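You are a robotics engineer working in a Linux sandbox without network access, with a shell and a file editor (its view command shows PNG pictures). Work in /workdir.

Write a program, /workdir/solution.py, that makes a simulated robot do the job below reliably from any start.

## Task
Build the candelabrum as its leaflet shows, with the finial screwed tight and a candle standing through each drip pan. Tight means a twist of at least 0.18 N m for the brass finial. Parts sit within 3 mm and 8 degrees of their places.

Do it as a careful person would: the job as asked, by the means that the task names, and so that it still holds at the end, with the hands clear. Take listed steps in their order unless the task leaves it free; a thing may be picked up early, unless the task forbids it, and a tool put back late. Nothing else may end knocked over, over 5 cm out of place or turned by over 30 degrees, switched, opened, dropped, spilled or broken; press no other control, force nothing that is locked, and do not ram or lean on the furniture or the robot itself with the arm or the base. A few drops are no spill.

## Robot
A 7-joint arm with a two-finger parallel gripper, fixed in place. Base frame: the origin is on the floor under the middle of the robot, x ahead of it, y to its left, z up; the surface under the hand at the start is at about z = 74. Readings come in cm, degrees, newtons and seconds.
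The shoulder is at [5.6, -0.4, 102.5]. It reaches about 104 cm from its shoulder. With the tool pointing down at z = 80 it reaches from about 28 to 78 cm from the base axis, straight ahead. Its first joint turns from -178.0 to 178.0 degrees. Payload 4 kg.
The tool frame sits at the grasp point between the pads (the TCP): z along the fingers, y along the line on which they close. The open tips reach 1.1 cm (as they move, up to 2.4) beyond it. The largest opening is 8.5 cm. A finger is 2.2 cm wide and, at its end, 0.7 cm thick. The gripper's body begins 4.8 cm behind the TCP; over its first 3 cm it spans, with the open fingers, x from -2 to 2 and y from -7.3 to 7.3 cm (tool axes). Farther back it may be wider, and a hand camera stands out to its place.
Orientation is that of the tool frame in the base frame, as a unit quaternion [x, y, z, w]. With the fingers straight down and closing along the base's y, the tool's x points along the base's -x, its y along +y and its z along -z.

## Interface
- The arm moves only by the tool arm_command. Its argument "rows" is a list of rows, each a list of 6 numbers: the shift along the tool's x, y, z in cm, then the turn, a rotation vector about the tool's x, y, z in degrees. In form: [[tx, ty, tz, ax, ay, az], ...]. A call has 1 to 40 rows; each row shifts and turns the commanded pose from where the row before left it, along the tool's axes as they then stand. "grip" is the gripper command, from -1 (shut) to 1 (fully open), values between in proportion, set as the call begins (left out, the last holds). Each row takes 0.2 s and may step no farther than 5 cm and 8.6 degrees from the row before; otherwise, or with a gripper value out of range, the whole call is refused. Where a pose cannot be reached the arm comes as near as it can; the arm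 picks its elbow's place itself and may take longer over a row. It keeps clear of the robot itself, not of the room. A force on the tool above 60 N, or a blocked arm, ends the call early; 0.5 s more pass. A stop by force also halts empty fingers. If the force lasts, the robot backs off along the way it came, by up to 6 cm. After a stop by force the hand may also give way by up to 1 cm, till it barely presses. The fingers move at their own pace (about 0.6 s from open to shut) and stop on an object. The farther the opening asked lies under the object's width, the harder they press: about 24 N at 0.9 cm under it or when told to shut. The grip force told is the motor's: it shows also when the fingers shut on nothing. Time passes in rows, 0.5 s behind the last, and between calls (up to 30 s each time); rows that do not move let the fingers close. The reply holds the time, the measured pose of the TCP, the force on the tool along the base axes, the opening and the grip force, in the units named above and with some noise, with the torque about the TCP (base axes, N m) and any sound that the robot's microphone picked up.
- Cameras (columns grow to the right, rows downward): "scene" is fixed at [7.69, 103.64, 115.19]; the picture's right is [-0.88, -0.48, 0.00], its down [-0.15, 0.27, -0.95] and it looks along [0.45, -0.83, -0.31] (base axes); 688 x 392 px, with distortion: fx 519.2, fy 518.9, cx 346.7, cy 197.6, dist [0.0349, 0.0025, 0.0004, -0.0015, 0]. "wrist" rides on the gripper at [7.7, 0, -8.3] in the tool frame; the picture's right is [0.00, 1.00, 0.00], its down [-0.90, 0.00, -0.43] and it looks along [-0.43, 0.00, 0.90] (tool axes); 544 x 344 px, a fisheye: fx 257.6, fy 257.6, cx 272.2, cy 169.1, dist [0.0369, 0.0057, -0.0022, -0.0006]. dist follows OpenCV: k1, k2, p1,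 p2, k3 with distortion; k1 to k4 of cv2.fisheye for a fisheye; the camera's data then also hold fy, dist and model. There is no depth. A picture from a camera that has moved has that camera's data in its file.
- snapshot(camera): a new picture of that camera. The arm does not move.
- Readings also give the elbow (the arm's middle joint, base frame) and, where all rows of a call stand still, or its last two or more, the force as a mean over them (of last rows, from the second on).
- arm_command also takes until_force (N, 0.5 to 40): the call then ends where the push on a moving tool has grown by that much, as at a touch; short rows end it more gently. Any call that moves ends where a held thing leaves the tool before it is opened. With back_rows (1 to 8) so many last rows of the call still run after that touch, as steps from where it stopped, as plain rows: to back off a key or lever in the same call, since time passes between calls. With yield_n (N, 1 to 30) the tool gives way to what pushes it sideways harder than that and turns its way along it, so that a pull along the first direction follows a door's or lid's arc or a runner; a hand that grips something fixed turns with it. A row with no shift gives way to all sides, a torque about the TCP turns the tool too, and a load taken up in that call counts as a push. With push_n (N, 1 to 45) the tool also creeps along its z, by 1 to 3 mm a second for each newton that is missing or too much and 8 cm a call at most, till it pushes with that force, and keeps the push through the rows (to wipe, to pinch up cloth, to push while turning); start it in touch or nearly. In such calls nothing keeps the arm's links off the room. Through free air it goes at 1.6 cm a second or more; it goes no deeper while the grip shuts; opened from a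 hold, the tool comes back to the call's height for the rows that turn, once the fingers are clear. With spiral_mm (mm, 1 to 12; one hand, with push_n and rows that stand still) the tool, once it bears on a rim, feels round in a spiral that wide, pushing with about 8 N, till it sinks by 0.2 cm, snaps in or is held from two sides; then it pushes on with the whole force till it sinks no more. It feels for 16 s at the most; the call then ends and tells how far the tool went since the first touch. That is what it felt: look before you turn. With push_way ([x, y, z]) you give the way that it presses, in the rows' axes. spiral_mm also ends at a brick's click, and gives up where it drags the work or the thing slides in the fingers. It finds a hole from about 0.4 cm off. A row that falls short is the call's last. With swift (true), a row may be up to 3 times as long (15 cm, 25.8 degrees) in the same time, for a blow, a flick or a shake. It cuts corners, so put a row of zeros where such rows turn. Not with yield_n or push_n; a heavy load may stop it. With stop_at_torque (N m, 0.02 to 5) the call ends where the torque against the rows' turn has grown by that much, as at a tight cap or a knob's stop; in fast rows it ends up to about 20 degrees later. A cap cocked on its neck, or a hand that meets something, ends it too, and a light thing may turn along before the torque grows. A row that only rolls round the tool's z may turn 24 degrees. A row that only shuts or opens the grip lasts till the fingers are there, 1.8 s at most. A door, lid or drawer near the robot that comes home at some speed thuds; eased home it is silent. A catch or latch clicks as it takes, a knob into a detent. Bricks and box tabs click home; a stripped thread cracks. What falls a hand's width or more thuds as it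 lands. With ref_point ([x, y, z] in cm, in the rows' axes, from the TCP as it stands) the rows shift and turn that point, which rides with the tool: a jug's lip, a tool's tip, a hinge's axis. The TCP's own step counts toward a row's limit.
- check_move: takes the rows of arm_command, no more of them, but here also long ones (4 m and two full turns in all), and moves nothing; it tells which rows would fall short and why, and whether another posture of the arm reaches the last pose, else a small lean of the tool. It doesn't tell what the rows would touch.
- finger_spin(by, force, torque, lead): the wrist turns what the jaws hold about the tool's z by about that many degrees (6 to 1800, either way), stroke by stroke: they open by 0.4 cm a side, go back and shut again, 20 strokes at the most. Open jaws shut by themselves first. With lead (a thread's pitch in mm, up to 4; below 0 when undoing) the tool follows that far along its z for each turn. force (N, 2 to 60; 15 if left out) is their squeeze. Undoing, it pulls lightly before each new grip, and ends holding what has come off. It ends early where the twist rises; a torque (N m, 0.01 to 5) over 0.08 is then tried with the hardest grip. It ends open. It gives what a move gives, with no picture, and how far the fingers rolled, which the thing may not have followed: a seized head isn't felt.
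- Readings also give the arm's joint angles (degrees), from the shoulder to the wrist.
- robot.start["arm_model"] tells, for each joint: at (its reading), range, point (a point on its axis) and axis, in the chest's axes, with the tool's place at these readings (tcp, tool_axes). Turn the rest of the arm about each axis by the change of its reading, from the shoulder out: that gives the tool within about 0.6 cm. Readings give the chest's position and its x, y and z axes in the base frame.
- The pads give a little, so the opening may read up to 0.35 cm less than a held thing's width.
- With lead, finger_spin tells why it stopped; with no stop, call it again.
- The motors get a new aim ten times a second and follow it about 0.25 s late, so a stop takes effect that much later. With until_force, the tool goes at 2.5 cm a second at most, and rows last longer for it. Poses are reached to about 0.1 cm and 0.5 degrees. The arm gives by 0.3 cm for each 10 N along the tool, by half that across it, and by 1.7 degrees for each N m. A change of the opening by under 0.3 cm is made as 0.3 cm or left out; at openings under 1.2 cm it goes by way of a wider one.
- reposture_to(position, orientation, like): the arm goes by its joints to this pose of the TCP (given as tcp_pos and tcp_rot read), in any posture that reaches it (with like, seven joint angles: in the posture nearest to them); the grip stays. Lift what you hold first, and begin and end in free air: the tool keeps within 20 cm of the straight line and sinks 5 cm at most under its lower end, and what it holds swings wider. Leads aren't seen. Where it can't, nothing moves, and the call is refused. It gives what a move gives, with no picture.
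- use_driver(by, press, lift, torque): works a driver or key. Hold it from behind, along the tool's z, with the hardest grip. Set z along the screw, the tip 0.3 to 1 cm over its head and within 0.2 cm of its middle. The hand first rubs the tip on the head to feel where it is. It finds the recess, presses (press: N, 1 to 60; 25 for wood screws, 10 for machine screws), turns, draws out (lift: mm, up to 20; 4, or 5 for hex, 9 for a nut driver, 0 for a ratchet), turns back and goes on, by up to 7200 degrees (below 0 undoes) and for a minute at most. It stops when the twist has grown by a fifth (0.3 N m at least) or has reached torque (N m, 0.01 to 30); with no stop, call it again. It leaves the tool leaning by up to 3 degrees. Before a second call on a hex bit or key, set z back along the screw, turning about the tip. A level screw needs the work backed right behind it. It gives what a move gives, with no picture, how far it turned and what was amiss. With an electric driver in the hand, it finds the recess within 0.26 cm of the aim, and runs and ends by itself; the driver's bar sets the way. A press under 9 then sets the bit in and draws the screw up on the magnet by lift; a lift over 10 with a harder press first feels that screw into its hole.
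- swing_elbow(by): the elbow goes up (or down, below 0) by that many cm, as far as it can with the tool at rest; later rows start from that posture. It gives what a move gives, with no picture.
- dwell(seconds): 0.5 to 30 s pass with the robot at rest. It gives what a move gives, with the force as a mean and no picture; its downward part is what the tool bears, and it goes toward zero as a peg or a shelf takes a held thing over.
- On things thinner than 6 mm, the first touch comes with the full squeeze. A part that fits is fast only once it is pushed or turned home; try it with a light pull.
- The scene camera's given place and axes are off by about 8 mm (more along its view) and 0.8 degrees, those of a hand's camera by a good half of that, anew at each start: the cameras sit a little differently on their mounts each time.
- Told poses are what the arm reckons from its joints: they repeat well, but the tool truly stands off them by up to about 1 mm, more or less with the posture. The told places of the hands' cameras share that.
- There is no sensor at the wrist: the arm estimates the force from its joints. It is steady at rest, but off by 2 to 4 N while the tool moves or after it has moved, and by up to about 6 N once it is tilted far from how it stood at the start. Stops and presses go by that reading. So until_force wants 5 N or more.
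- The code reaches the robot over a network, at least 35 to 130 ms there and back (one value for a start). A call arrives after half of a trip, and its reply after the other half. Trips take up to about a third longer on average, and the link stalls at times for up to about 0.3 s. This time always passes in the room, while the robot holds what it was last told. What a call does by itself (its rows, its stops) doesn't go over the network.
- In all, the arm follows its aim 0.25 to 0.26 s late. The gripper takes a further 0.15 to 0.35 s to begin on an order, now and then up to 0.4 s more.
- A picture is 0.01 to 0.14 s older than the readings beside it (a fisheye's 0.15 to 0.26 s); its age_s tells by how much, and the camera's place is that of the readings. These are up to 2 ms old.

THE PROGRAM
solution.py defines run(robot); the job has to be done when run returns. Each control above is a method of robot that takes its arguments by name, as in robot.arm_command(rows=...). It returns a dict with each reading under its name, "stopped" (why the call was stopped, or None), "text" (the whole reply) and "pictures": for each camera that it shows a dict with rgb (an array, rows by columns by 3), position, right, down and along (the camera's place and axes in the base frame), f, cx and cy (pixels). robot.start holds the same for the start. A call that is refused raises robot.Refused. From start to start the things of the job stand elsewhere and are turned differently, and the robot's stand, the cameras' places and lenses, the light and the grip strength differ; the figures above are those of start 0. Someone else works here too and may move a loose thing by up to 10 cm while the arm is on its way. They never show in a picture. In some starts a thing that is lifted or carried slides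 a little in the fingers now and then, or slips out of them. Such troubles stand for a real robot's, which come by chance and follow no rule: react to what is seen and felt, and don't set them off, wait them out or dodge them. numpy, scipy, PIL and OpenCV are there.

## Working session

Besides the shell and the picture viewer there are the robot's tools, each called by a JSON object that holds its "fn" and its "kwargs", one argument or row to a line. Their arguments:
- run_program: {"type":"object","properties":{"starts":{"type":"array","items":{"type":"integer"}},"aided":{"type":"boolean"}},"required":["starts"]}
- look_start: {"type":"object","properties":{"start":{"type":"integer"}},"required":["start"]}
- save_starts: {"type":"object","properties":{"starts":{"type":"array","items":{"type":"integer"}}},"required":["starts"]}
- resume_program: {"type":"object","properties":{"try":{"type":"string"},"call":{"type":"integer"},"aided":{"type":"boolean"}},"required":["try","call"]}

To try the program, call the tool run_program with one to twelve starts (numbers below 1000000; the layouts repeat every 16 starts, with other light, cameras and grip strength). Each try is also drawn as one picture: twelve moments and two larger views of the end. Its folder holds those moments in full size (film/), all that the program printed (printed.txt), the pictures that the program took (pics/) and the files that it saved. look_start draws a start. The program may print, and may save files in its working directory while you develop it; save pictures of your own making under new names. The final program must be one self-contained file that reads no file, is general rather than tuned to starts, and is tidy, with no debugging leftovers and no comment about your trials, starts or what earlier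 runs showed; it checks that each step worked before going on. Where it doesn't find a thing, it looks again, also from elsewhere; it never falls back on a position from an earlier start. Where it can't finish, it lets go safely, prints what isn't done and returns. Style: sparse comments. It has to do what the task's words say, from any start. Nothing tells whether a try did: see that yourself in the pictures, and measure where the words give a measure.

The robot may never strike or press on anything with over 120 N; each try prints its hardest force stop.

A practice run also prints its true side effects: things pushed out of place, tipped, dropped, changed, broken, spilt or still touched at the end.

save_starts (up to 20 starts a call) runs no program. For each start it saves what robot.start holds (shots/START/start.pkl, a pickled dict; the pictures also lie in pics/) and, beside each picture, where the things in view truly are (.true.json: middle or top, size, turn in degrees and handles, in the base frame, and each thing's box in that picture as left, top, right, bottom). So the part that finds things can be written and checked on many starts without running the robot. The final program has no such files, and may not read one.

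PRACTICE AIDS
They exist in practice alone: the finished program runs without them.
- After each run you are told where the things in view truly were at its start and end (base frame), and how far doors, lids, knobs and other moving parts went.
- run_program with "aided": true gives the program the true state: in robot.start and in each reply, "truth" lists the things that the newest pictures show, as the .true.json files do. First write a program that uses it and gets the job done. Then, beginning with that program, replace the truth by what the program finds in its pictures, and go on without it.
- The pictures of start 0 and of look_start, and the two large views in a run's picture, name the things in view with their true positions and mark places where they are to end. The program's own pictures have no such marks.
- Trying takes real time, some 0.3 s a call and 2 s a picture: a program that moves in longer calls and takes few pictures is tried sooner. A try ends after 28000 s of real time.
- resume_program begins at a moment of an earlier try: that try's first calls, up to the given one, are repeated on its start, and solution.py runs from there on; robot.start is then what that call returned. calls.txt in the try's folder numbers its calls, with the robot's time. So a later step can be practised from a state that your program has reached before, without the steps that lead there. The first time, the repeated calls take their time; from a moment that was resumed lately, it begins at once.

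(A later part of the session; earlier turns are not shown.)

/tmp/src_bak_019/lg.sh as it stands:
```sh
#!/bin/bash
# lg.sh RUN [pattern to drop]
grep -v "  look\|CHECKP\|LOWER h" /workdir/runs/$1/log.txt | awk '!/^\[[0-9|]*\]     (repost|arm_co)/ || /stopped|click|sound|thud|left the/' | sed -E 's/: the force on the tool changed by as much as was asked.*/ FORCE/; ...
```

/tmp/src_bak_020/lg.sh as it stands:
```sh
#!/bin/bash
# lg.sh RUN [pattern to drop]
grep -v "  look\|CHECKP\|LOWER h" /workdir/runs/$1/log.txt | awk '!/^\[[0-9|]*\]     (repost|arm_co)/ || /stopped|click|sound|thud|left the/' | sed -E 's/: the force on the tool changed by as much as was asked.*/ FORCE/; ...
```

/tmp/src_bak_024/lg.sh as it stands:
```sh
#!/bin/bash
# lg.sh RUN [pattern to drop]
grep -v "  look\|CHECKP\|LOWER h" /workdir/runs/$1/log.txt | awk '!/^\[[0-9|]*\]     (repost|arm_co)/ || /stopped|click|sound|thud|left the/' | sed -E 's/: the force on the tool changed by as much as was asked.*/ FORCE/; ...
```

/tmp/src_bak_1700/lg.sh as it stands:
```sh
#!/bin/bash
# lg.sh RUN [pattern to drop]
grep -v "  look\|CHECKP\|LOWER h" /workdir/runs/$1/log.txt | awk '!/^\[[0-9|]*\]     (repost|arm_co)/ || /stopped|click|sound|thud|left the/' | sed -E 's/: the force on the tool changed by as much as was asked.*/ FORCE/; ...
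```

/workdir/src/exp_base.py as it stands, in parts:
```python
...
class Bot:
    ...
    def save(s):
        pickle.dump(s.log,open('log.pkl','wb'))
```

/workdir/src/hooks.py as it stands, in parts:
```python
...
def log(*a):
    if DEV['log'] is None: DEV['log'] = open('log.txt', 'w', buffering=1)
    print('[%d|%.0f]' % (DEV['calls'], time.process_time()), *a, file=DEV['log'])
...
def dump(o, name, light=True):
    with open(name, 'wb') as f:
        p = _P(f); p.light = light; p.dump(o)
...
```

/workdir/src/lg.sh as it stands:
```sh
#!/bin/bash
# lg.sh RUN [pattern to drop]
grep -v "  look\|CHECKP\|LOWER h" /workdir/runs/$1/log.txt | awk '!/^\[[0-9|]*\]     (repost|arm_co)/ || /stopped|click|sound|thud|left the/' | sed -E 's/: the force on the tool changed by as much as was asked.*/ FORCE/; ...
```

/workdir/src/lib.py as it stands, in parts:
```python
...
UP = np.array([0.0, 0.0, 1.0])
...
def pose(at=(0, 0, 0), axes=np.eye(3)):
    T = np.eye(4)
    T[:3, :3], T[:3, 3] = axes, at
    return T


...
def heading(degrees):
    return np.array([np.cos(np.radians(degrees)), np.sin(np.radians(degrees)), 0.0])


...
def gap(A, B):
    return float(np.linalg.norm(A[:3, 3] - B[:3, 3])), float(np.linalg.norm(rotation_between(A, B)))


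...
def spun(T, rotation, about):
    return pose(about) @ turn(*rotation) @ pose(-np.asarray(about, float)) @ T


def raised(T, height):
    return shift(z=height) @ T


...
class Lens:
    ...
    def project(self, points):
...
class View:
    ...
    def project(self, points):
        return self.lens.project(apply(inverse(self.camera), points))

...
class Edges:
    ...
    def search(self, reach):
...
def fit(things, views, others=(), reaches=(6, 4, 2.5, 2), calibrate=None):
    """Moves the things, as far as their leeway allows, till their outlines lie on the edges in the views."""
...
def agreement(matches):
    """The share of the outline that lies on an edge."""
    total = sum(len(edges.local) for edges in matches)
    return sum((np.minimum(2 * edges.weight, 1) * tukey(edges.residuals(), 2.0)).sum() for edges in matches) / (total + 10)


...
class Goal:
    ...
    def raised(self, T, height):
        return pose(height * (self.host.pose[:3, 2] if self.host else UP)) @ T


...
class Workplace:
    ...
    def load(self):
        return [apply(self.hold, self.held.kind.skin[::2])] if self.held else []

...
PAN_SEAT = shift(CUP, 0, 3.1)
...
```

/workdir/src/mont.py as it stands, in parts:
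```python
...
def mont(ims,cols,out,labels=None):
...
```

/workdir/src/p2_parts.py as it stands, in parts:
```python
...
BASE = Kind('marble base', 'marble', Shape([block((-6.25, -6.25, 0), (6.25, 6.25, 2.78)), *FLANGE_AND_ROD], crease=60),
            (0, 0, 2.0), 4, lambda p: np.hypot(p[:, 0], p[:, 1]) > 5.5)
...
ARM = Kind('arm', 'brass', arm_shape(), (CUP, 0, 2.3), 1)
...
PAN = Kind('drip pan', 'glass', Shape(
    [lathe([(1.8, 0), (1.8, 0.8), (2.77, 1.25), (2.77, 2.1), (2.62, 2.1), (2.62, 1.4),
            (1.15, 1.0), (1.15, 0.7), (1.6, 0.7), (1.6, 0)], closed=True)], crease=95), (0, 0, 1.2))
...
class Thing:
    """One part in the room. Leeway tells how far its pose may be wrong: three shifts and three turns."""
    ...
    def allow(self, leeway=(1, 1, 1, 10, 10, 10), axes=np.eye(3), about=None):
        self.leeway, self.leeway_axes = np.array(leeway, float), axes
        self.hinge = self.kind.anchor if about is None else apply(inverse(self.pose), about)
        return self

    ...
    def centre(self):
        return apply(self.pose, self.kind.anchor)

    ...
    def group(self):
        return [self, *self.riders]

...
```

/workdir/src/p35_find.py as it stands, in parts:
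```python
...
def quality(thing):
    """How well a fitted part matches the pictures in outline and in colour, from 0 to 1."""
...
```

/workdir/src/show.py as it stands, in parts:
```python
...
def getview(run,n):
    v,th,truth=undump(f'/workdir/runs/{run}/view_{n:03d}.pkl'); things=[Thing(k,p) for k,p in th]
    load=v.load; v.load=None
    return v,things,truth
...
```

{"fn": "run_program", "kwargs": {
  "starts": [48,49,50,51,52,53,54,55]
}}

```text
start 48: the program ran to its end; ended at 1498 s after 762 calls; force stops 0; side effects: none; picture: runs/025_start48/film.png
truly, at the start (base frame, cm): marble base middle [55.5, 16.6, 83.7], turned -90.0 degrees; blue glass stem middle [63.1, -18.8, 77.3], turned 125.0 degrees; brass arm hub middle [62.3, 2.8, 75.6], turned -15.0 degrees; blue glass crown middle [38.8, -17.3, 76.0], turned -26.0 degrees; brass candle arm middle [53.8, 30.6, 75.1], turned 133.0 degrees; glass drip pan middle [51.6, 0.1, 75.0], turned 146.0 degrees; short yellow candle middle [45.2, 40.7, 80.7], turned -80.0 degrees; brass candle arm middle [37.0, 51.6, 77.0], turned 159.0 degrees; glass drip pan middle [39.9, 19.1, 75.0], turned 4.0 degrees; short yellow candle middle [51.1, 41.8, 80.7], turned -80.0 degrees; brass candle arm middle [65.3, 57.5, 77.0], turned 53.0 degrees; glass drip pan middle [42.7, 10.0, 75.0], turned 31.0 degrees; short yellow candle middle [57.0, 42.8, 80.7], turned -80.0 degrees; brass candle arm middle [71.6, 39.0, 76.7], turned 104.0 degrees; glass drip pan middle [73.1, -16.1, 75.0], turned 117.0 degrees; short yellow candle middle [62.9, 43.9, 80.7], turned -80.0 degrees
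truly, at the end (base frame, cm): marble base middle [55.5, 16.6, 83.7], turned -90.0 degrees; blue glass stem middle [55.6, 16.5, 81.7], turned 163.0 degrees; brass arm hub middle [55.5, 16.5, 86.6], turned 0.0 degrees; blue glass crown middle [55.6, 16.6, 90.2], turned 64.0 degrees; brass candle arm middle [49.0, 16.5, 88.7], turned 180.0 degrees; glass drip pan middle [55.5, 6.3, 91.9], turned 139.0 degrees; short yellow candle middle [55.5, 6.2, 95.0], turned -151.0 degrees; brass candle arm middle [55.6, 23.0, 88.7], turned 90.0 degrees; glass drip pan middle [65.8, 16.4, 91.9], turned 21.0 degrees; short yellow candle middle [65.9, 16.5, 95.0], turned -103.0 degrees; brass candle arm middle [62.0, 16.5, 88.7], turned 0.0 degrees; glass drip pan middle [45.2, 16.5, 91.9], turned 62.0 degrees; short yellow candle middle [55.6, 26.9, 95.0], turned -72.0 degrees; brass candle arm middle [55.5, 10.0, 88.7], turned -90.0 degrees; glass drip pan middle [55.6, 26.9, 91.9], turned -159.0 degrees; short yellow candle middle [45.2, 16.5, 95.0], turned -146.0 degrees
riders 16 troubles 1 cpu 194 rss 319

start 49: the program ran to its end; ended at 1398 s after 707 calls; force stops 0; side effects: none; picture: runs/025_start49/film.png
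truly, at the start (base frame, cm): marble base middle [62.9, 4.6, 83.7], turned 174.0 degrees; blue glass stem middle [69.4, -8.5, 77.3], turned 25.0 degrees; brass arm hub middle [60.8, -9.4, 75.6], turned 89.0 degrees; blue glass crown middle [45.3, 14.2, 76.0], turned -169.0 degrees; brass candle arm middle [57.3, 18.1, 75.1], turned -13.0 degrees; glass drip pan middle [31.3, -28.0, 75.0], turned -106.0 degrees; short yellow candle middle [53.7, 30.8, 80.7], turned -92.0 degrees; brass candle arm middle [54.0, 41.2, 77.3], turned -6.0 degrees; glass drip pan middle [63.9, -26.9, 75.0], turned -8.0 degrees; short yellow candle middle [59.7, 30.6, 80.7], turned -92.0 degrees; brass candle arm middle [46.0, 30.0, 76.7], turned -118.0 degrees; glass drip pan middle [49.2, -25.5, 75.0], turned 127.0 degrees; short yellow candle middle [65.7, 30.4, 80.7], turned -92.0 degrees; brass candle arm middle [85.5, 43.6, 75.1], turned -124.0 degrees; glass drip pan middle [62.8, -18.5, 75.0], turned 171.0 degrees; short yellow candle middle [71.7, 30.2, 80.7], turned -92.0 degrees
truly, at the end (base frame, cm): marble base middle [62.9, 4.6, 83.7], turned 174.0 degrees; blue glass stem middle [62.9, 4.6, 81.7], turned 47.0 degrees; brass arm hub middle [62.9, 4.6, 86.6], turned 85.0 degrees; blue glass crown middle [62.9, 4.6, 90.2], turned 169.0 degrees; brass candle arm middle [63.5, 11.1, 88.7], turned 85.0 degrees; glass drip pan middle [52.7, 5.6, 91.9], turned -63.0 degrees; short yellow candle middle [62.0, -5.8, 95.0], turned -166.0 degrees; brass candle arm middle [62.3, -1.9, 88.7], turned -95.0 degrees; glass drip pan middle [62.0, -5.6, 91.9], turned 0.0 degrees; short yellow candle middle [52.6, 5.6, 95.0], turned -99.0 degrees; brass candle arm middle [69.4,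 4.0, 88.7], turned -5.0 degrees; glass drip pan middle [73.2, 3.7, 91.9], turned 179.0 degrees; short yellow candle middle [73.2, 3.8, 95.0], turned -129.0 degrees; brass candle arm middle [56.4, 5.2, 88.7], turned 175.0 degrees; glass drip pan middle [63.8, 14.9, 91.9], turned -161.0 degrees; short yellow candle middle [63.8, 15.0, 95.0], turned -73.0 degrees
riders 16 troubles 1 cpu 155 rss 312

start 50: the program ran to its end; ended at 2296 s after 1457 calls; force stops 0; side effects: none; picture: runs/025_start50/film.png
truly, at the start (base frame, cm): marble base middle [64.5, 1.8, 83.7], turned -175.0 degrees; blue glass stem middle [51.1, 5.6, 77.3], turned 33.0 degrees; brass arm hub middle [38.3, -13.9, 75.6], turned -10.0 degrees; blue glass crown middle [48.9, -18.8, 76.0], turned 79.0 degrees; brass candle arm middle [27.4, 35.9, 75.4], turned 169.0 degrees; glass drip pan middle [63.0, -14.7, 75.0], turned -92.0 degrees; short yellow candle middle [36.3, 25.3, 80.7], turned -79.0 degrees; brass candle arm middle [41.1, 31.3, 77.5], turned 8.0 degrees; glass drip pan middle [40.9, 5.0, 75.0], turned 32.0 degrees; short yellow candle middle [42.2, 26.4, 80.7], turned -79.0 degrees; brass candle arm middle [48.7, 47.9, 76.7], turned 5.0 degrees; glass drip pan middle [70.2, -31.1, 75.0], turned 90.0 degrees; short yellow candle middle [48.1, 27.5, 80.7], turned -79.0 degrees; brass candle arm middle [74.1, 36.7, 76.7], turned 66.0 degrees; glass drip pan middle [32.1, -23.9, 75.0], turned 25.0 degrees; short yellow candle middle [54.0, 28.5, 80.7], turned -79.0 degrees
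truly, at the end (base frame, cm): marble base middle [64.5, 1.8, 83.7], turned -175.0 degrees; blue glass stem middle [64.5, 1.8, 81.7], turned -40.0 degrees; brass arm hub middle [64.5, 1.8, 86.6], turned 2.0 degrees; blue glass crown middle [64.4, 1.8, 90.2], turned 113.0 degrees; brass candle arm middle [58.0, 1.6, 88.7], turned -178.0 degrees; glass drip pan middle [64.9, -8.5, 91.9], turned -104.0 degrees; short yellow candle middle [64.9, -8.5, 94.9], turned -70.0 degrees; brass candle arm middle [64.3, 8.4, 88.7], turned 92.0 degrees; glass drip pan middle [74.8, 2.2, 91.9], turned 133.0 degrees; short yellow candle middle [64.2, 12.3, 94.9], turned -85.0 degrees; brass candle arm middle [64.8, -4.7, 88.7], turned -88.0 degrees; glass drip pan middle [64.2, 12.2, 91.9], turned 142.0 degrees; short yellow candle middle [74.9, 2.3, 95.0], turned -105.0 degrees; brass candle arm middle [71.0, 2.1, 88.7], turned 2.0 degrees; glass drip pan middle [54.2, 1.5, 91.9], turned 53.0 degrees; short yellow candle middle [54.2, 1.5, 95.0], turned -109.0 degrees
riders 15 troubles 13 cpu 296 rss 326

start 51: the program ran to its end; ended at 1542 s after 780 calls; force stops 0; side effects: none; picture: runs/025_start51/film.png
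truly, at the start (base frame, cm): marble base middle [63.9, 23.3, 83.7], turned -2.0 degrees; blue glass stem middle [49.9, 23.1, 77.3], turned -128.0 degrees; brass arm hub middle [64.3, 5.8, 75.6], turned -119.0 degrees; blue glass crown middle [53.3, -6.4, 76.0], turned -12.0 degrees; brass candle arm middle [37.2, 60.2, 77.0], turned 122.0 degrees; glass drip pan middle [50.6, 12.7, 75.0], turned 33.0 degrees; short yellow candle middle [36.1, 43.6, 80.7], turned -113.0 degrees; brass candle arm middle [40.7, 47.9, 77.5], turned 154.0 degrees; glass drip pan middle [55.2, -15.9, 75.0], turned -151.0 degrees; short yellow candle middle [41.6, 41.3, 80.7], turned -113.0 degrees; brass candle arm middle [79.4, 46.2, 75.1], turned -128.0 degrees; glass drip pan middle [66.8, -18.8, 75.0], turned 49.0 degrees; short yellow candle middle [47.1, 39.0, 80.7], turned -113.0 degrees; brass candle arm middle [56.4, 45.8, 77.5], turned -95.0 degrees; glass drip pan middle [41.6, 3.0, 75.0], turned 63.0 degrees; short yellow candle middle [52.7, 36.7, 80.7], turned -113.0 degrees
truly, at the end (base frame, cm): marble base middle [63.9, 23.3, 83.7], turned -2.0 degrees; blue glass stem middle [63.8, 23.4, 81.7], turned -171.0 degrees; brass arm hub middle [63.9, 23.4, 86.6], turned 1.0 degrees; blue glass crown middle [63.9, 23.4, 90.2], turned 62.0 degrees; brass candle arm middle [63.8, 29.9, 88.7], turned 91.0 degrees; glass drip pan middle [53.6, 23.4, 91.9], turned 51.0 degrees; short yellow candle middle [53.5, 23.4, 95.0], turned -178.0 degrees; brass candle arm middle [57.4, 23.3, 88.7], turned -179.0 degrees; glass drip pan middle [74.1, 23.5, 91.9], turned -26.0 degrees; short yellow candle middle [63.8, 33.8, 94.9], turned 148.0 degrees; brass candle arm middle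 [70.4, 23.4, 88.7], turned 1.0 degrees; glass drip pan middle [64.0, 13.0, 91.9], turned 65.0 degrees; short yellow candle middle [74.2, 23.4, 95.0], turned 121.0 degrees; brass candle arm middle [64.0, 16.8, 88.7], turned -89.0 degrees; glass drip pan middle [63.7, 33.7, 91.9], turned 164.0 degrees; short yellow candle middle [64.1, 12.9, 94.9], turned -168.0 degrees
riders 16 troubles 3 cpu 175 rss 321

start 52: the program ran to its end; ended at 1884 s after 886 calls; force stops 0; side effects: none; picture: runs/025_start52/film.png
truly, at the start (base frame, cm): marble base middle [41.7, 16.9, 83.7], turned -73.0 degrees; blue glass stem middle [64.7, -12.8, 77.3], turned 66.0 degrees; brass arm hub middle [53.8, -28.9, 75.6], turned 5.0 degrees; blue glass crown middle [62.4, 13.3, 76.0], turned -24.0 degrees; brass candle arm middle [36.8, 50.2, 76.6], turned -162.0 degrees; glass drip pan middle [28.0, -2.7, 75.0], turned -23.0 degrees; short yellow candle middle [39.4, 30.2, 80.7], turned -79.0 degrees; brass candle arm middle [57.9, 18.1, 75.1], turned 19.0 degrees; glass drip pan middle [57.1, 1.5, 75.0], turned 71.0 degrees; short yellow candle middle [45.3, 31.4, 80.7], turned -79.0 degrees; brass candle arm middle [31.8, 37.0, 75.4], turned -172.0 degrees; glass drip pan middle [50.5, -8.8, 75.0], turned 143.0 degrees; short yellow candle middle [51.2, 32.6, 80.7], turned -79.0 degrees; brass candle arm middle [53.4, 41.4, 77.5], turned -155.0 degrees; glass drip pan middle [63.9, -28.4, 75.0], turned -106.0 degrees; short yellow candle middle [57.1, 33.8, 80.7], turned -79.0 degrees
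truly, at the end (base frame, cm): marble base middle [41.7, 16.9, 83.7], turned -73.0 degrees; blue glass stem middle [41.7, 16.8, 81.7], turned 137.0 degrees; brass arm hub middle [41.6, 16.9, 86.6], turned 107.0 degrees; blue glass crown middle [41.6, 16.9, 90.2], turned -17.0 degrees; brass candle arm middle [43.5, 10.6, 88.7], turned -73.0 degrees; glass drip pan middle [31.8, 14.0, 91.9], turned -19.0 degrees; short yellow candle middle [31.6, 13.9, 94.9], turned -88.0 degrees; brass candle arm middle [47.9, 18.7, 88.7], turned 17.0 degrees; glass drip pan middle [44.6, 7.0, 91.9], turned 73.0 degrees; short yellow candle middle [38.6, 26.8, 95.0], turned -70.0 degrees; brass candle arm middle [35.4, 15.0, 88.7], turned -163.0 degrees; glass drip pan middle [51.6, 19.8, 91.9], turned 167.0 degrees; short yellow candle middle [44.6, 6.8, 95.0], turned -87.0 degrees; brass candle arm middle [39.8, 23.1, 88.7], turned 107.0 degrees; glass drip pan middle [38.6, 26.7, 91.9], turned 5.0 degrees; short yellow candle middle [51.7, 19.8, 94.9], turned -73.0 degrees
riders 16 troubles 2 cpu 376 rss 327

start 53: the program ran to its end; ended at 1695 s after 872 calls; force stops 0; side effects: none; picture: runs/025_start53/film.png
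truly, at the start (base frame, cm): marble base middle [65.4, -23.6, 83.7], turned 168.0 degrees; blue glass stem middle [34.7, -35.7, 77.3], turned 56.0 degrees; brass arm hub middle [28.4, -62.3, 75.6], turned -71.0 degrees; blue glass crown middle [49.6, -50.8, 76.0], turned 36.0 degrees; brass candle arm middle [43.6, 11.8, 75.1], turned -68.0 degrees; glass drip pan middle [69.9, -61.4, 75.0], turned 19.0 degrees; short yellow candle middle [49.8, -5.3, 80.7], turned -99.0 degrees; brass candle arm middle [53.4, -15.0, 75.1], turned 100.0 degrees; glass drip pan middle [53.7, -60.7, 75.0], turned 49.0 degrees; short yellow candle middle [55.7, -6.3, 80.7], turned -99.0 degrees; brass candle arm middle [39.9, -5.8, 75.1], turned -56.0 degrees; glass drip pan middle [57.8, -38.8, 75.0], turned -113.0 degrees; short yellow candle middle [61.6, -7.3, 80.7], turned -99.0 degrees; brass candle arm middle [69.4, -0.6, 77.5], turned 53.0 degrees; glass drip pan middle [68.3, -37.3, 75.0], turned -44.0 degrees; short yellow candle middle [67.6, -8.2, 80.7], turned -99.0 degrees
truly, at the end (base frame, cm): marble base middle [62.2, -20.7, 83.7], turned 165.0 degrees; blue glass stem middle [62.2, -20.8, 81.7], turned 126.0 degrees; brass arm hub middle [62.2, -20.8, 86.6], turned -15.0 degrees; blue glass crown middle [62.1, -20.7, 90.2], turned 75.0 degrees; brass candle arm middle [55.9, -19.0, 88.7], turned 165.0 degrees; glass drip pan middle [72.2, -23.5, 91.9], turned 86.0 degrees; short yellow candle middle [65.0, -10.7, 94.9], turned -86.0 degrees; brass candle arm middle [63.9, -14.4, 88.7], turned 75.0 degrees; glass drip pan middle [64.9, -10.9, 91.9], turned 120.0 degrees; short yellow candle middle [52.2, -18.1, 95.0], turned -123.0 degrees; brass candle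 arm middle [60.5, -27.1, 88.7], turned -105.0 degrees; glass drip pan middle [52.3, -18.1, 91.9], turned -113.0 degrees; short yellow candle middle [72.3, -23.5, 95.0], turned -59.0 degrees; brass candle arm middle [68.5, -22.5, 88.7], turned -15.0 degrees; glass drip pan middle [59.5, -30.7, 91.9], turned -72.0 degrees; short yellow candle middle [59.5, -30.7, 95.0], turned -102.0 degrees
riders 16 troubles 5 cpu 187 rss 320

start 54: the program ran to its end; ended at 1742 s after 876 calls; force stops 0; side effects: none; picture: runs/025_start54/film.png
truly, at the start (base frame, cm): marble base middle [15.2, -50.1, 83.7], turned -91.0 degrees; blue glass stem middle [-1.4, -37.0, 77.3], turned -169.0 degrees; brass arm hub middle [15.2, -38.4, 75.6], turned 166.0 degrees; blue glass crown middle [3.1, -46.2, 76.0], turned -8.0 degrees; brass candle arm middle [25.4, -40.9, 75.1], turned -56.0 degrees; glass drip pan middle [0.8, -55.2, 75.0], turned -62.0 degrees; short yellow candle middle [43.4, -37.2, 80.7], turned -178.0 degrees; brass candle arm middle [31.0, -57.9, 75.1], turned -28.0 degrees; glass drip pan middle [-14.3, -32.9, 75.0], turned 7.0 degrees; short yellow candle middle [43.7, -43.2, 80.7], turned -178.0 degrees; brass candle arm middle [54.1, -40.9, 77.5], turned 146.0 degrees; glass drip pan middle [-14.7, -48.9, 75.0], turned 111.0 degrees; short yellow candle middle [43.9, -49.2, 80.7], turned -178.0 degrees; brass candle arm middle [53.3, -58.1, 77.3], turned 58.0 degrees; glass drip pan middle [-16.1, -65.0, 75.0], turned 39.0 degrees; short yellow candle middle [44.1, -55.2, 80.7], turned -178.0 degrees
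truly, at the end (base frame, cm): marble base middle [15.2, -50.0, 83.7], turned -91.0 degrees; blue glass stem middle [15.3, -50.0, 81.7], turned 155.0 degrees; brass arm hub middle [15.2, -50.0, 86.6], turned 180.0 degrees; blue glass crown middle [15.3, -50.0, 90.2], turned -26.0 degrees; brass candle arm middle [15.3, -43.5, 88.7], turned 90.0 degrees; glass drip pan middle [15.3, -39.7, 91.9], turned -64.0 degrees; short yellow candle middle [15.3, -60.4, 94.9], turned 153.0 degrees; brass candle arm middle [15.2, -56.5, 88.7], turned -90.0 degrees; glass drip pan middle [5.0, -49.9, 91.9], turned 69.0 degrees; short yellow candle middle [15.4, -39.6, 94.9], turned 165.0 degrees; brass candle arm middle [8.7, -50.0, 88.7], turned 180.0 degrees; glass drip pan middle [25.6, -50.1, 91.9], turned 142.0 degrees; short yellow candle middle [4.8, -49.9, 95.0], turned 101.0 degrees; brass candle arm middle [21.8, -50.1, 88.7], turned 0.0 degrees; glass drip pan middle [15.1, -60.3, 91.9], turned 60.0 degrees; short yellow candle middle [25.6, -50.1, 95.0], turned -156.0 degrees
riders 16 troubles 3 cpu 215 rss 299

start 55: the program ran to its end; ended at 1593 s after 922 calls; force stops 0; side effects: none; picture: runs/025_start55/film.png
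truly, at the start (base frame, cm): marble base middle [49.0, 42.5, 83.7], turned -135.0 degrees; blue glass stem middle [56.8, 27.8, 77.3], turned -132.0 degrees; brass arm hub middle [59.8, 9.8, 75.6], turned -14.0 degrees; blue glass crown middle [62.8, 38.0, 76.0], turned -46.0 degrees; brass candle arm middle [4.9, 58.9, 76.7], turned -63.0 degrees; glass drip pan middle [84.6, 27.3, 75.0], turned -175.0 degrees; short yellow candle middle [22.5, 54.4, 80.7], turned -31.0 degrees; brass candle arm middle [15.4, 65.7, 78.5], turned -31.0 degrees; glass drip pan middle [69.3, 32.1, 75.0], turned 34.0 degrees; short yellow candle middle [25.6, 59.5, 80.7], turned -31.0 degrees; brass candle arm middle [38.8, 52.1, 75.1], turned 108.0 degrees; glass drip pan middle [83.7, 48.9, 75.0], turned 169.0 degrees; short yellow candle middle [28.7, 64.7, 80.7], turned -31.0 degrees; brass candle arm middle [28.5, 41.2, 75.1], turned -6.0 degrees; glass drip pan middle [57.8, 52.1, 75.0], turned 160.0 degrees; short yellow candle middle [31.8, 69.8, 80.7], turned -31.0 degrees
truly, at the end (base frame, cm): marble base middle [49.0, 42.5, 83.7], turned -135.0 degrees; blue glass stem middle [49.1, 42.6, 81.7], turned -91.0 degrees; brass arm hub middle [49.0, 42.6, 86.6], turned 45.0 degrees; blue glass crown middle [49.0, 42.5, 90.2], turned -29.0 degrees; brass candle arm middle [44.4, 47.2, 88.7], turned 135.0 degrees; glass drip pan middle [56.2, 49.8, 91.9], turned -140.0 degrees; short yellow candle middle [41.7, 49.9, 94.9], turned -38.0 degrees; brass candle arm middle [53.6, 47.2, 88.7], turned 45.0 degrees; glass drip pan middle [41.7, 49.8, 91.9], turned 59.0 degrees; short yellow candle middle [56.4, 35.2, 94.9], turned -91.0 degrees; brass candle arm middle [53.6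, 38.0, 88.7], turned -45.0 degrees; glass drip pan middle [41.7, 35.3, 91.9], turned -95.0 degrees; short yellow candle middle [41.6, 35.2, 95.0], turned -31.0 degrees; brass candle arm middle [44.4, 37.9, 88.7], turned -135.0 degrees; glass drip pan middle [56.4, 35.3, 91.9], turned 60.0 degrees; short yellow candle middle [56.3, 49.9, 95.0], turned -52.0 degrees
riders 16 troubles 5 cpu 186 rss 316
```

```bash
cd /workdir/src; for s in 48 49 50 51 52 53 54 55; do echo == $s; W=150 ./lg.sh 025_start$s | grep "TROUBLE\|GONE\|COAX\|NOT SEAT\|DRAG\|CLEAR\|UNDO\|DONE\|thud" | grep -v "nothing has been"; done
```

```text
== 48
[274|93] COAXED rock h 1.36
[275|93] COAXED rock h 1.17
[291|95] COAXED rock h 0.10
[295|97] TROUBLE the arm does not go home [array([57.42, 16.79, 88.2 ])]
[762|194] DONE
== 49
[527|125] GONE [array([ 49.22, -25.42, 75.2 ])]
[527|125] TROUBLE something is no longer where it was [array([ 49.22, -25.42, 75.2 ])]
[707|155] DONE
== 50
[115|46] COAXED rock h -0.13
[405|106] GONE [array([40.95, 5.04, 75.2 ])]
[405|106] TROUBLE something is no longer where it was [array([40.95, 5.04, 75.2 ])]
[656|141] NOT SEATED drip pan
[656|148] TROUBLE the finished piece does not look right [array([64.94, -8.43, 90.97])]
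[678|153] NOT SEATED drip pan
[678|160] TROUBLE the finished piece does not look right [array([64.97, -8.42, 90.97])]
[689|162] NOT SEATED drip pan
[761|175] TROUBLE the drip pan was not found []
[821|185] TROUBLE the drip pan was not found []
[881|196] TROUBLE the drip pan was not found []
[971|212] TROUBLE the drip pan was not found []
[1031|223] TROUBLE the drip pan was not found []
[1091|233] TROUBLE the drip pan was not found []
[1181|250] TROUBLE the drip pan was not found []
[1241|261] TROUBLE the drip pan was not found []
[1301|272] TROUBLE the drip pan was not found []
[1391|286] TROUBLE the drip pan was not found []
== 51
[180|60] NOT SEATED arm
[180|60] TROUBLE the arm does not sit right [array([63.74, 21.36, 88.19])]
[193|61] NOT SEATED arm
[193|62] NOT SEATED arm
[193|64] NOT SEATED arm
[234|78] COAXED rock h 0.52
[235|78] COAXED rock h 0.60
[239|81] TROUBLE the arm does not go home [array([61.98, 23.3 , 88.19])]
[392|115] TROUBLE the hand was stopped on its way: stopped in row 7: the held thing left the tool; the commanded pose is now the measured one []
[780|175] DONE
== 52
[119|49] GONE [array([ 64.68, -12.73, 77.9 ])]
[119|49] TROUBLE something is no longer where it was [array([ 64.68, -12.73, 77.9 ])]
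[230|92] GONE [array([ 19.22, -19.11, 75.02])]
[360|271] DRAG True arm [61.89 17.77 75.52] [59.06 18.34 78.72] lean 0 [0. 4. 0.]
[370|271] TROUBLE the arm lay too tight to be grasped [array([61.89, 21.77, 75.52])]
[590|322] COAXED grope h 0.69
[882|376] DONE
== 53
[61|7] TROUBLE the marble base was not found []
[164|39] COAXED rock h -0.04
[170|41] NOT SEATED hub
[170|41] TROUBLE the hub does not sit right [array([ 62.1 , -20.83, 84.99])]
[273|79] COAXED rock h 2.09
[413|110] TROUBLE the hand was stopped on its way: stopped in row 3: the held thing left the tool; the commanded pose is now the measured one []
[414|110] TROUBLE the hand was stopped on its way: stopped in row 1: the held thing left the tool; the commanded pose is now the measured one []
[458|118] TROUBLE the hand was stopped on its way: stopped in row 3: the held thing left the tool; the commanded pose is now the measured one []
[871|187] DONE
== 54
[405|139] TROUBLE the hand was stopped on its way: stopped in row 3: the held thing left the tool; the commanded pose is now the measured one []
[478|149] TROUBLE the hand was stopped on its way: stopped in row 8: the held thing left the tool; the commanded pose is now the measured one []
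[760|184] COAXED rock h 2.07
[851|194] NOT SEATED drip pan
[851|201] TROUBLE the finished piece does not look right [array([ 4.95, -49.89, 90.98])]
[873|215] DONE
== 55
[185|58] TROUBLE there is no clear way to a pose []
[237|72] TROUBLE there is no clear way to a pose []
[292|84] TROUBLE there is no clear way to a pose []
[308|87] TROUBLE there is no clear way to a pose []
[347|93] TROUBLE there is no clear way to a pose []
[817|186] DONE
```

```bash
cd /workdir/src; grep -v "arm_co\|repost" /workdir/runs/025_start50/log.txt | awk -F'[][|]' '$2>=640 && $2<=700' | cut -c1-190; echo; grep -v "arm_co\|repost" /workdir/runs/025_start54/log.txt | awk -F'[][|]' '$2>=835 && $2<=875' | cut -c1-190 | grep "look\|pan"
```

```text
[643|137]   look 116
[643|137]   seen candle 0.00 (q 0.65 off [-0.    0.01  0.  ] tilt 2.0) (q 0.46 off [0.02 0.02 0.64] tilt 2.7)
[643|137] SEATED candle
[648|138]   look 117
[652|138]   look 118
[656|138]   look 119
[656|140]   seen drip pan -0.03 (q 0.59 off [ 0.08  0.01 -0.03] tilt 2.2) (q 0.38 off [-0.01 -0.06  0.46] tilt 1.6)
[656|140] SEATED drip pan
[656|141]   seen drip pan None (q 0.45 off [ 0.   -0.01 -0.06] tilt 2.0) (q 0.35 off [-0.01 -0.02  0.69] tilt 2.1)
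[656|141] NOT SEATED drip pan
[656|142]   seen drip pan -0.06 (q 0.75 off [-0.01 -0.   -0.06] tilt 2.0) (q 0.55 off [-0.01 -0.    0.53] tilt 2.0)
[656|142] SEATED drip pan
[656|143]   seen drip pan -0.16 (q 0.65 off [-0.05 -0.01 -0.16] tilt 1.4) (q 0.36 off [-0.04  0.02  0.68] tilt 1.9)
[656|143] SEATED drip pan
[656|144]   seen candle -0.03 (q 0.81 off [ 0.05  0.01 -0.03] tilt 1.9) (q 0.66 off [0.04 0.02 0.69] tilt 2.1)
[656|144] SEATED candle
[656|145]   seen candle 0.00 (q 0.71 off [-0.   -0.01  0.  ] tilt 2.0) (q 0.55 off [-0.01 -0.01  0.7 ] tilt 2.1)
[656|145] SEATED candle
[656|146]   seen candle -0.02 (q 0.79 off [ 0.01 -0.01 -0.02] tilt 1.8) (q 0.57 off [-0.01 -0.01  0.65] tilt 2.1)
[656|146] SEATED candle
[656|148]   seen candle -0.00 (q 0.77 off [-0.    0.04 -0.  ] tilt 2.0) (q 0.62 off [0.   0.04 0.69] tilt 2.1)
[656|148] SEATED candle
[656|148] TROUBLE the finished piece does not look right [array([64.94, -8.43, 90.97])]
[659|148]   look 120
[663|148]   look 121
[667|148]   look 122
[667|150]   seen drip pan -0.06 (q 0.47 off [ 0.01 -0.01 -0.06] tilt 1.9) (q 0.36 off [-0.01 -0.01  0.69] tilt 2.1)
[667|150] SEATED drip pan
[667|150] STOCK lacking []
[670|150]   look 123
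[674|150]   look 124
[678|150]   look 125
[678|152]   seen drip pan -0.03 (q 0.61 off [ 0.08  0.02 -0.03] tilt 2.2) (q 0.38 off [-0.01 -0.06  0.48] tilt 1.6)
[678|152] SEATED drip pan
[678|153]   seen drip pan None (q 0.44 off [ 0.   -0.01 -0.06] tilt 1.9) (q 0.37 off [-0.01 -0.02  0.68] tilt 2.1)
[678|153] NOT SEATED drip pan
[678|154]   seen drip pan -0.05 (q 0.72 off [-0.01 -0.   -0.05] tilt 2.0) (q 0.55 off [-0.01  0.    0.55] tilt 2.0)
[678|154] SEATED drip pan
[678|155]   seen drip pan -0.17 (q 0.64 off [-0.05 -0.   -0.17] tilt 1.4) (q 0.37 off [-0.03  0.02  0.69] tilt 1.9)
[678|155] SEATED drip pan
[678|156]   seen candle -0.04 (q 0.80 off [ 0.05  0.01 -0.04] tilt 1.9) (q 0.67 off [0.04 0.02 0.7 ] tilt 2.1)
[678|156] SEATED candle
[678|157]   seen candle -0.01 (q 0.73 off [-0.01 -0.01 -0.01] tilt 2.0) (q 0.58 off [-0.01 -0.02  0.7 ] tilt 2.2)
[678|157] SEATED candle
[678|159]   seen candle -0.03 (q 0.78 off [ 0.01 -0.01 -0.03] tilt 1.9) (q 0.60 off [-0.   -0.01  0.64] tilt 2.0)
[678|159] SEATED candle
[678|160]   seen candle 0.00 (q 0.75 off [-0.    0.04  0.  ] tilt 2.0) (q 0.64 off [-0.    0.04  0.7 ] tilt 2.1)
[678|160] SEATED candle
[678|160] TROUBLE the finished piece does not look right [array([64.97, -8.42, 90.97])]
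[681|160]   look 126
[685|160]   look 127
[689|160]   look 128
[689|162]   seen drip pan None (q 0.44 off [-0.01 -0.01 -0.06] tilt 1.9) (q 0.36 off [-0.02 -0.02  0.68] tilt 2.1)
[689|162] NOT SEATED drip pan
[689|162] ASTRAY drip pan lacking 1
[692|162]   look 129
[696|162]   look 130
[700|163]   look 131
[700|166] SURVEY 0

[838|190]   look 144
[843|191]   look 145
[847|191]   look 146
[851|191]   look 147
[851|193]   seen drip pan 0.02 (q 0.57 off [0.06 0.01 0.02] tilt 2.2) (q 0.37 off [-0.05  0.02  0.54] tilt 1.6)
[851|193] SEATED drip pan
[851|194]   seen drip pan None (q 0.44 off [ 0.02  0.04 -0.08] tilt 2.1) (q 0.42 off [0.03 0.05 0.6 ] tilt 1.8)
[851|194] NOT SEATED drip pan
[851|195]   seen drip pan -0.04 (q 0.64 off [-0.1   0.   -0.04] tilt 2.1) (q 0.53 off [-0.09  0.02  0.57] tilt 2.1)
[851|195] SEATED drip pan
[851|197]   seen drip pan -0.19 (q 0.67 off [-0.05  0.09 -0.19] tilt 1.2) (q 0.36 off [-0.03  0.02  0.63] tilt 1.8)
[851|197] SEATED drip pan
[851|201] TROUBLE the finished piece does not look right [array([  4.95, -49.89,  90.98])]
[854|201]   look 148
[858|201]   look 149
[862|201]   look 150
[862|204]   seen drip pan -0.11 (q 0.49 off [ 0.05  0.04 -0.11] tilt 1.9) (q 0.43 off [0.03 0.05 0.61] tilt 1.8)
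[862|204] SEATED drip pan
[865|204]   look 151
[869|204]   look 152
[873|204]   look 153
[873|206]   seen drip pan 0.01 (q 0.58 off [0.07 0.01 0.01] tilt 2.2) (q 0.34 off [-0.04  0.03  0.56] tilt 1.7)
[873|206] SEATED drip pan
[873|207]   seen drip pan -0.10 (q 0.49 off [ 0.05  0.03 -0.1 ] tilt 1.9) (q 0.42 off [0.03 0.04 0.6 ] tilt 1.8)
[873|207] SEATED drip pan
[873|209]   seen drip pan -0.04 (q 0.59 off [-0.08  0.01 -0.04] tilt 2.1) (q 0.51 off [-0.09  0.01  0.6 ] tilt 2.1)
[873|209] SEATED drip pan
[873|210]   seen drip pan -0.21 (q 0.67 off [-0.06  0.09 -0.21] tilt 1.2) (q 0.37 off [-0.03  0.03  0.63] tilt 1.7)
[873|210] SEATED drip pan
```

```bash
cd /workdir/src; cat show.py
```

```text
import sys,importlib.util,numpy as np,cv2
sys.path.insert(0,'/workdir/src')
from mont import mont
src=open('/workdir/src/lib.py').read()+open('/workdir/src/hooks.py').read()
exec(compile(src,'lib','exec'))
exec(open('/workdir/src/dev.py').read().split('np.set_printoptions(precision=2,suppress=True,linewidth=160)')[1])
def getview(run,n):
    v,th,truth=undump(f'/workdir/runs/{run}/view_{n:03d}.pkl'); things=[Thing(k,p) for k,p in th]
    load=v.load; v.load=None
    return v,things,truth
if __name__=='__main__':
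    scale=float(sys.argv[1]); cols=int(sys.argv[2]); ims=[]; labels=[]
    for a in sys.argv[3:]:
        run,ns=a.split(':')
        for n in map(int,ns.split(',')):
            v,things,_=getview(run,n); ims.append(overlay(v,things,scale) if things else cv2.resize(v.rgb[:,:,::-1],None,fx=scale,fy=scale)); labels.append(f'{run}:{n}')
    mont(ims,cols,'/workdir/v/a.png',labels)
```

```bash
cd /workdir/src; cat > /tmp/v1.py <<'E'
import sys; sys.path.insert(0,'/workdir/src'); sys.argv=['x']
from show import *
ims=[]
for run,ns in (('025_start50',(117,118,119)),('025_start54',(145,146,147))):
  for n in ns:
    v,things,_=getview(run,n)
    pans=[t for t in things if t.kind is PAN]
    c=v.project(np.mean([t.centre for t in pans],0)[None])[0].astype(int)
    im=cv2.resize(v.rgb[:,:,::-1],None,fx=1.25,fy=1.25,interpolation=cv2.INTER_CUBIC)
    ims.append(im)
mont(ims,3,'/workdir/v/a.png',['']*6)
E
python /tmp/v1.py
```

```text
(no output)
```

View /workdir/v/a.png

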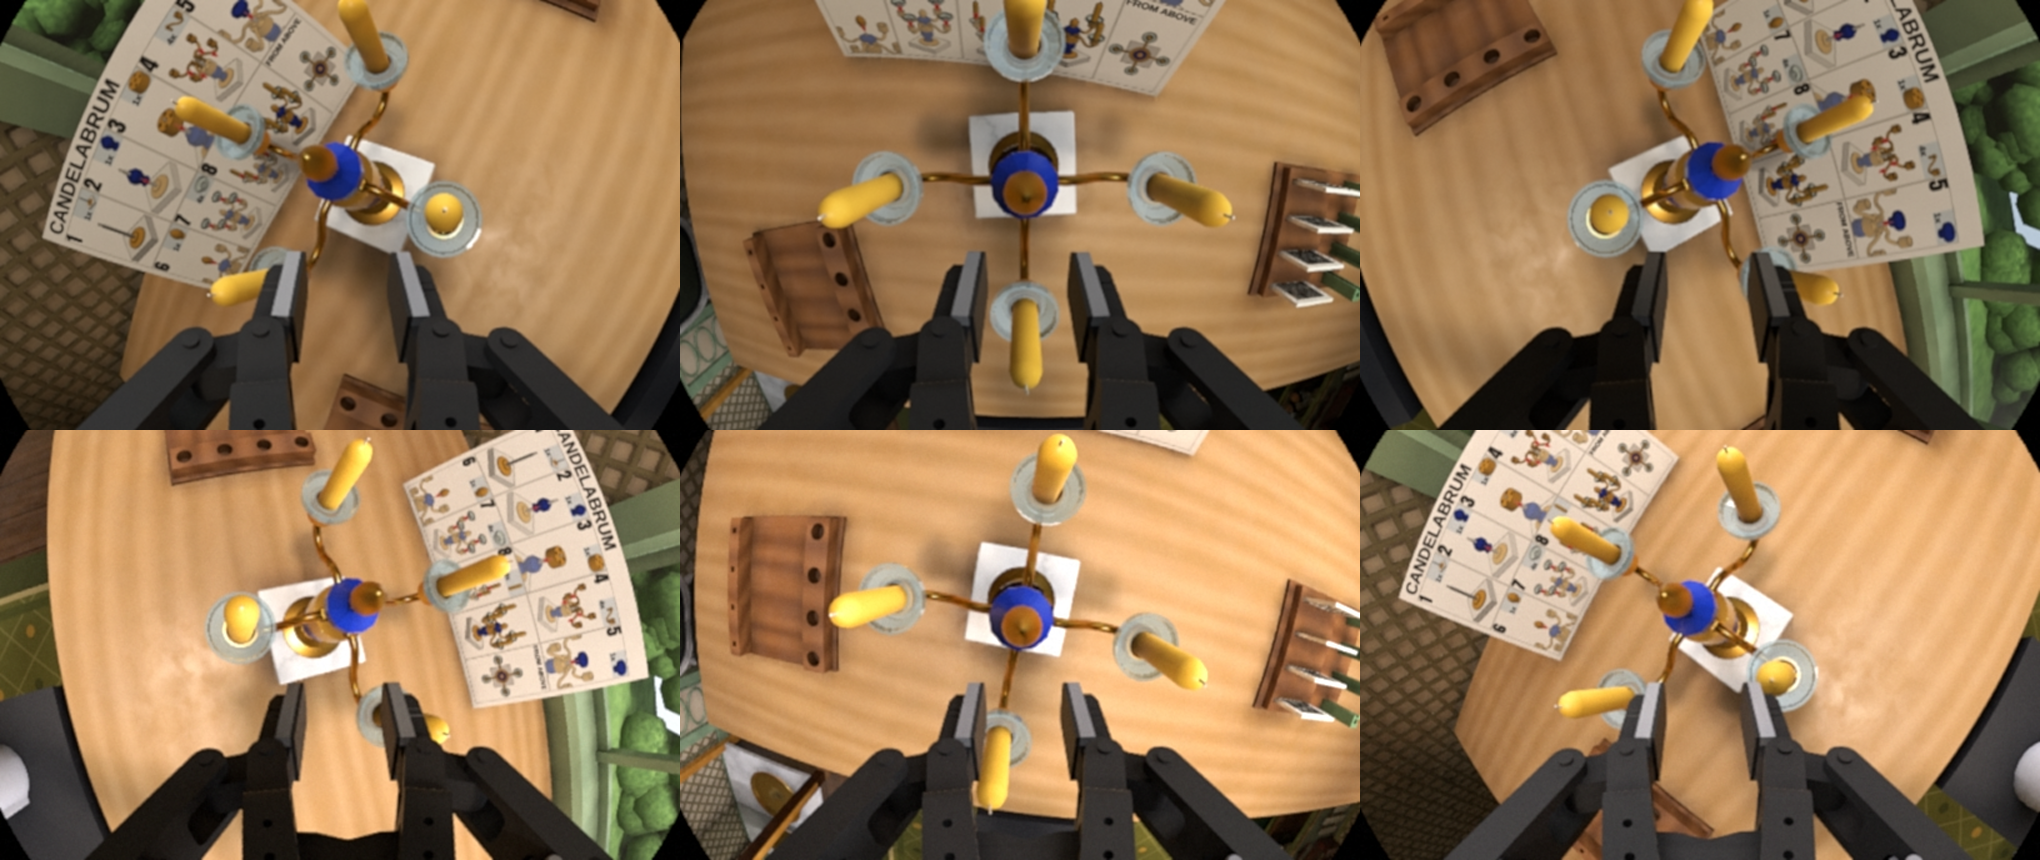

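```bash
cd /workdir/src; cat > t20.py <<'E'
import sys,glob,re; sys.path.insert(0,'/workdir/src'); runs=sys.argv[1:]; sys.argv=['x']
from show import *
out=[]
def probe(kind,place,views,others):
    part=Thing(kind,place)
    fit([part.allow([0.04, 0.04, 0.08, 0.5, 0.5, 1.0], about=part.pose[:3, 3])], views, others, (5, 4, 2.5, 2))
    n=sum(len(e.local) for e in part.matches); w=sum(e.whole for e in part.matches)
    return quality(part), agreement(part.matches) if part.matches else 0, n/max(w,1), np.linalg.norm((part.pose-place)[:2,3]), (part.pose-place)[2,3]
for run in runs:
    L=open(f'/workdir/runs/{run}/log.txt').read().split('\n'); last=0; ns=[]
    for l in L:
        m=re.search(r'look (\d+)',l)
        if m: last=int(m.group(1))
        if re.search(r'\] SEATED (drip|candle|finial|crown)',l): ns.append(last)
    ns=sorted(set(ns+[last-1,last-2]))
    for n in ns:
        v,things,_=getview(run,n)
        base=next(t for t in things if t.kind is BASE)
        arms=[t for t in things if t.kind is ARM and t.centre[2]>85]
        for a in arms:
            place=a.pose@PAN_SEAT
            there=[t for t in things if t.kind is PAN and gap(t.pose,place)[0]<1]
            r=probe(PAN,place,[v],[t for t in things if t not in there])
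            if r[2]>0.35: out.append((run,n,int(bool(there)),*r))
pickle.dump(out,open(f'/tmp/pan_{runs[0]}.pkl','wb'))
E
(python t20.py $(cd ../runs; ls -d 025_* 021_* | head -8) &  python t20.py $(cd ../runs; ls -d 025_* 021_* | tail -8); wait); python - <<'E'
import pickle,glob,numpy as np
np.set_printoptions(precision=2,suppress=True,linewidth=200)
o=sum((pickle.load(open(f,'rb')) for f in glob.glob('/tmp/pan_*.pkl')),[])
for t in (0,1):
    a=np.array([r[3:] for r in o if r[2]==t]); print(t,len(a)); print(np.percentile(a,[0,1,5,25,50,75,95,99,100],axis=0).T)
print(*[(r[0],r[1],np.array(r[3:])) for r in sorted((r for r in o if r[2]==0),key=lambda r:-r[3])[:10]],sep='\n')
print(*[(r[0],r[1],np.array(r[3:])) for r in sorted((r for r in o if r[2]==1),key=lambda r:r[3])[:25]],sep='\n')
E
```

```text
0 105
[[ 0.    0.    0.    0.    0.    0.05  0.09  0.14  0.39]
 [ 0.03  0.06  0.11  0.16  0.19  0.24  0.29  0.38  0.39]
 [ 0.35  0.39  0.49  0.78  0.92  0.94  0.97  0.98  0.98]
 [ 0.    0.    0.    0.01  0.01  0.02  0.03  0.06  0.07]
 [-0.03 -0.03 -0.02  0.01  0.03  0.05  0.08  0.13  0.16]]
1 406
[[ 0.27  0.38  0.44  0.54  0.61  0.68  0.78  0.83  0.86]
 [ 0.27  0.38  0.44  0.54  0.61  0.68  0.78  0.83  0.86]
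 [ 0.35  0.36  0.44  0.7   0.74  0.86  1.    1.    1.  ]
 [ 0.    0.01  0.01  0.03  0.04  0.05  0.09  0.11  0.14]
 [-0.27 -0.2  -0.15 -0.08 -0.04 -0.01  0.03  0.05  0.09]]
('025_start54', 147, array([0.39, 0.39, 0.71, 0.02, 0.02]))
('025_start48', 87, array([0.14, 0.31, 0.52, 0.03, 0.16]))
('021_start42', 149, array([ 0.14,  0.25,  0.63,  0.03, -0.01]))
('025_start53', 100, array([0.11, 0.27, 0.92, 0.02, 0.06]))
('021_start42', 149, array([0.1 , 0.38, 0.93, 0.02, 0.01]))
('025_start52', 139, array([0.09, 0.29, 0.93, 0.02, 0.07]))
('025_start49', 92, array([0.09, 0.28, 0.91, 0.01, 0.05]))
('021_start43', 104, array([0.09, 0.26, 0.93, 0.02, 0.08]))
('025_start49', 80, array([0.09, 0.25, 0.6 , 0.01, 0.06]))
('025_start54', 99, array([0.08, 0.18, 0.89, 0.02, 0.04]))
('021_start38', 116, array([0.27, 0.27, 0.36, 0.02, 0.03]))
('021_start47', 147, array([ 0.35,  0.35,  0.51,  0.01, -0.03]))
('025_start50', 122, array([ 0.38,  0.38,  0.73,  0.02, -0.04]))
('021_start47', 148, array([ 0.38,  0.38,  0.44,  0.03, -0.06]))
('025_start49', 126, array([0.38, 0.38, 0.35, 0.02, 0.  ]))
('025_start48', 126, array([ 0.38,  0.51,  0.37,  0.01, -0.06]))
('025_start51', 137, array([ 0.38,  0.38,  0.73,  0.03, -0.08]))
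('025_start49', 125, array([ 0.39,  0.39,  0.75,  0.05, -0.07]))
('021_start30', 116, array([0.39, 0.39, 0.42, 0.01, 0.02]))
('021_start47', 149, array([ 0.39,  0.39,  0.73,  0.02, -0.04]))
('021_start23', 125, array([ 0.41,  0.41,  0.76,  0.03, -0.08]))
('025_start54', 153, array([ 0.41,  0.41,  0.71,  0.01, -0.  ]))
('025_start53', 161, array([ 0.41,  0.41,  0.53,  0.01, -0.  ]))
('025_start50', 379, array([ 0.41,  0.41,  0.74,  0.01, -0.07]))
('021_start23', 126, array([ 0.42,  0.42,  0.74,  0.02, -0.03]))
('021_start32', 109, array([ 0.42,  0.44,  0.41,  0.03, -0.13]))
('025_start53', 163, array([ 0.42,  0.42,  0.75,  0.04, -0.  ]))
('025_start50', 380, array([0.43, 0.43, 0.7 , 0.01, 0.  ]))
('021_start32', 130, array([0.43, 0.43, 0.55, 0.02, 0.02]))
('021_start23', 126, array([ 0.44,  0.44,  0.76,  0.04, -0.11]))
('021_start47', 147, array([ 0.44,  0.44,  0.74,  0.06, -0.19]))
('021_start43', 110, array([ 0.44,  0.44,  0.6 ,  0.04, -0.08]))
('021_start47', 148, array([ 0.44,  0.44,  0.75,  0.04, -0.05]))
('025_start51', 139, array([ 0.44,  0.44,  0.74,  0.04, -0.07]))
('025_start49', 125, array([ 0.45,  0.45,  0.47,  0.03, -0.05]))
```

```bash
cd /workdir/src; cat > t21.py <<'E'
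import sys,glob,re; sys.path.insert(0,'/workdir/src'); runs=sys.argv[1:]; sys.argv=['x']
from show import *
out=[]; rng=np.random.default_rng(0)
def probe(kind,rest,views,others):
    parts=[Thing(kind,raised(rest,h)) for h in (0,0.7)]
    for part in parts:
        fit([part.allow([0.04, 0.04, 0.08, 0.5, 0.5, 1.0], about=part.pose[:3, 3])], views, others, (5, 4, 2.5, 2)); part.quality=quality(part)
    part = parts[1] if parts[1].quality > parts[0].quality + 0.1 else parts[0]
    h=(part.pose-rest)[2,3]
    return part.quality*(np.linalg.norm((part.pose-rest)[:2,3])<0.3 and part.tilt<7 and -0.5<h<0.3)
for run in runs:
    L=open(f'/workdir/runs/{run}/log.txt').read().split('\n'); last=0; ns=[]
    for l in L:
        m=re.search(r'look (\d+)',l)
        if m: last=int(m.group(1))
        if re.search(r'\] SEATED (drip)',l): ns.append(last)
    for n in sorted(set(ns))[:4]:
        v,things,_=getview(run,n)
        pans=[t for t in things if t.kind is PAN and t.centre[2]>88]
        if not pans: continue
        p=pans[-1]; oth=[t for t in things if t is not p]; r=[probe(PAN,p.pose,[v],oth)]
        for d,h,tip in ((0.5,0.7,0),(0.5,0.35,12),(0.8,0.7,0),(0.8,0.4,14)):
            w=heading(rng.uniform(0,360))
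            r.append(probe(PAN,spun(pose(d*w-h*UP)@p.pose,tip*np.cross(UP,w),p.pose[:3,3]),[v],oth))
        out.append(r)
np.save(f'/tmp/pm_{runs[0]}.npy',out)
E
(python t21.py $(cd ../runs; ls -d 025_* 021_* | head -8) &  python t21.py $(cd ../runs; ls -d 025_* 021_* | tail -8); wait); python - <<'E'
import glob,numpy as np
np.set_printoptions(precision=2,suppress=True,linewidth=200)
a=np.vstack([np.load(f) for f in glob.glob('/tmp/pm_*.npy')]); print(len(a)); print(np.percentile(a,[0,5,25,50,75,90,95,100],axis=0).T); print((a>0.33).mean(0),(a>0.38).mean(0),(a>0.45).mean(0))
E
```

```text
60
[[0.58 0.6  0.67 0.71 0.76 0.8  0.83 0.86]
 [0.   0.   0.16 0.21 0.29 0.4  0.44 0.48]
 [0.   0.   0.   0.   0.   0.   0.   0.  ]
 [0.04 0.05 0.07 0.1  0.12 0.16 0.21 0.39]
 [0.   0.   0.   0.   0.   0.   0.   0.  ]]
[1.   0.18 0.   0.02 0.  ] [1.   0.13 0.   0.02 0.  ] [1.   0.03 0.   0.   0.  ]
```

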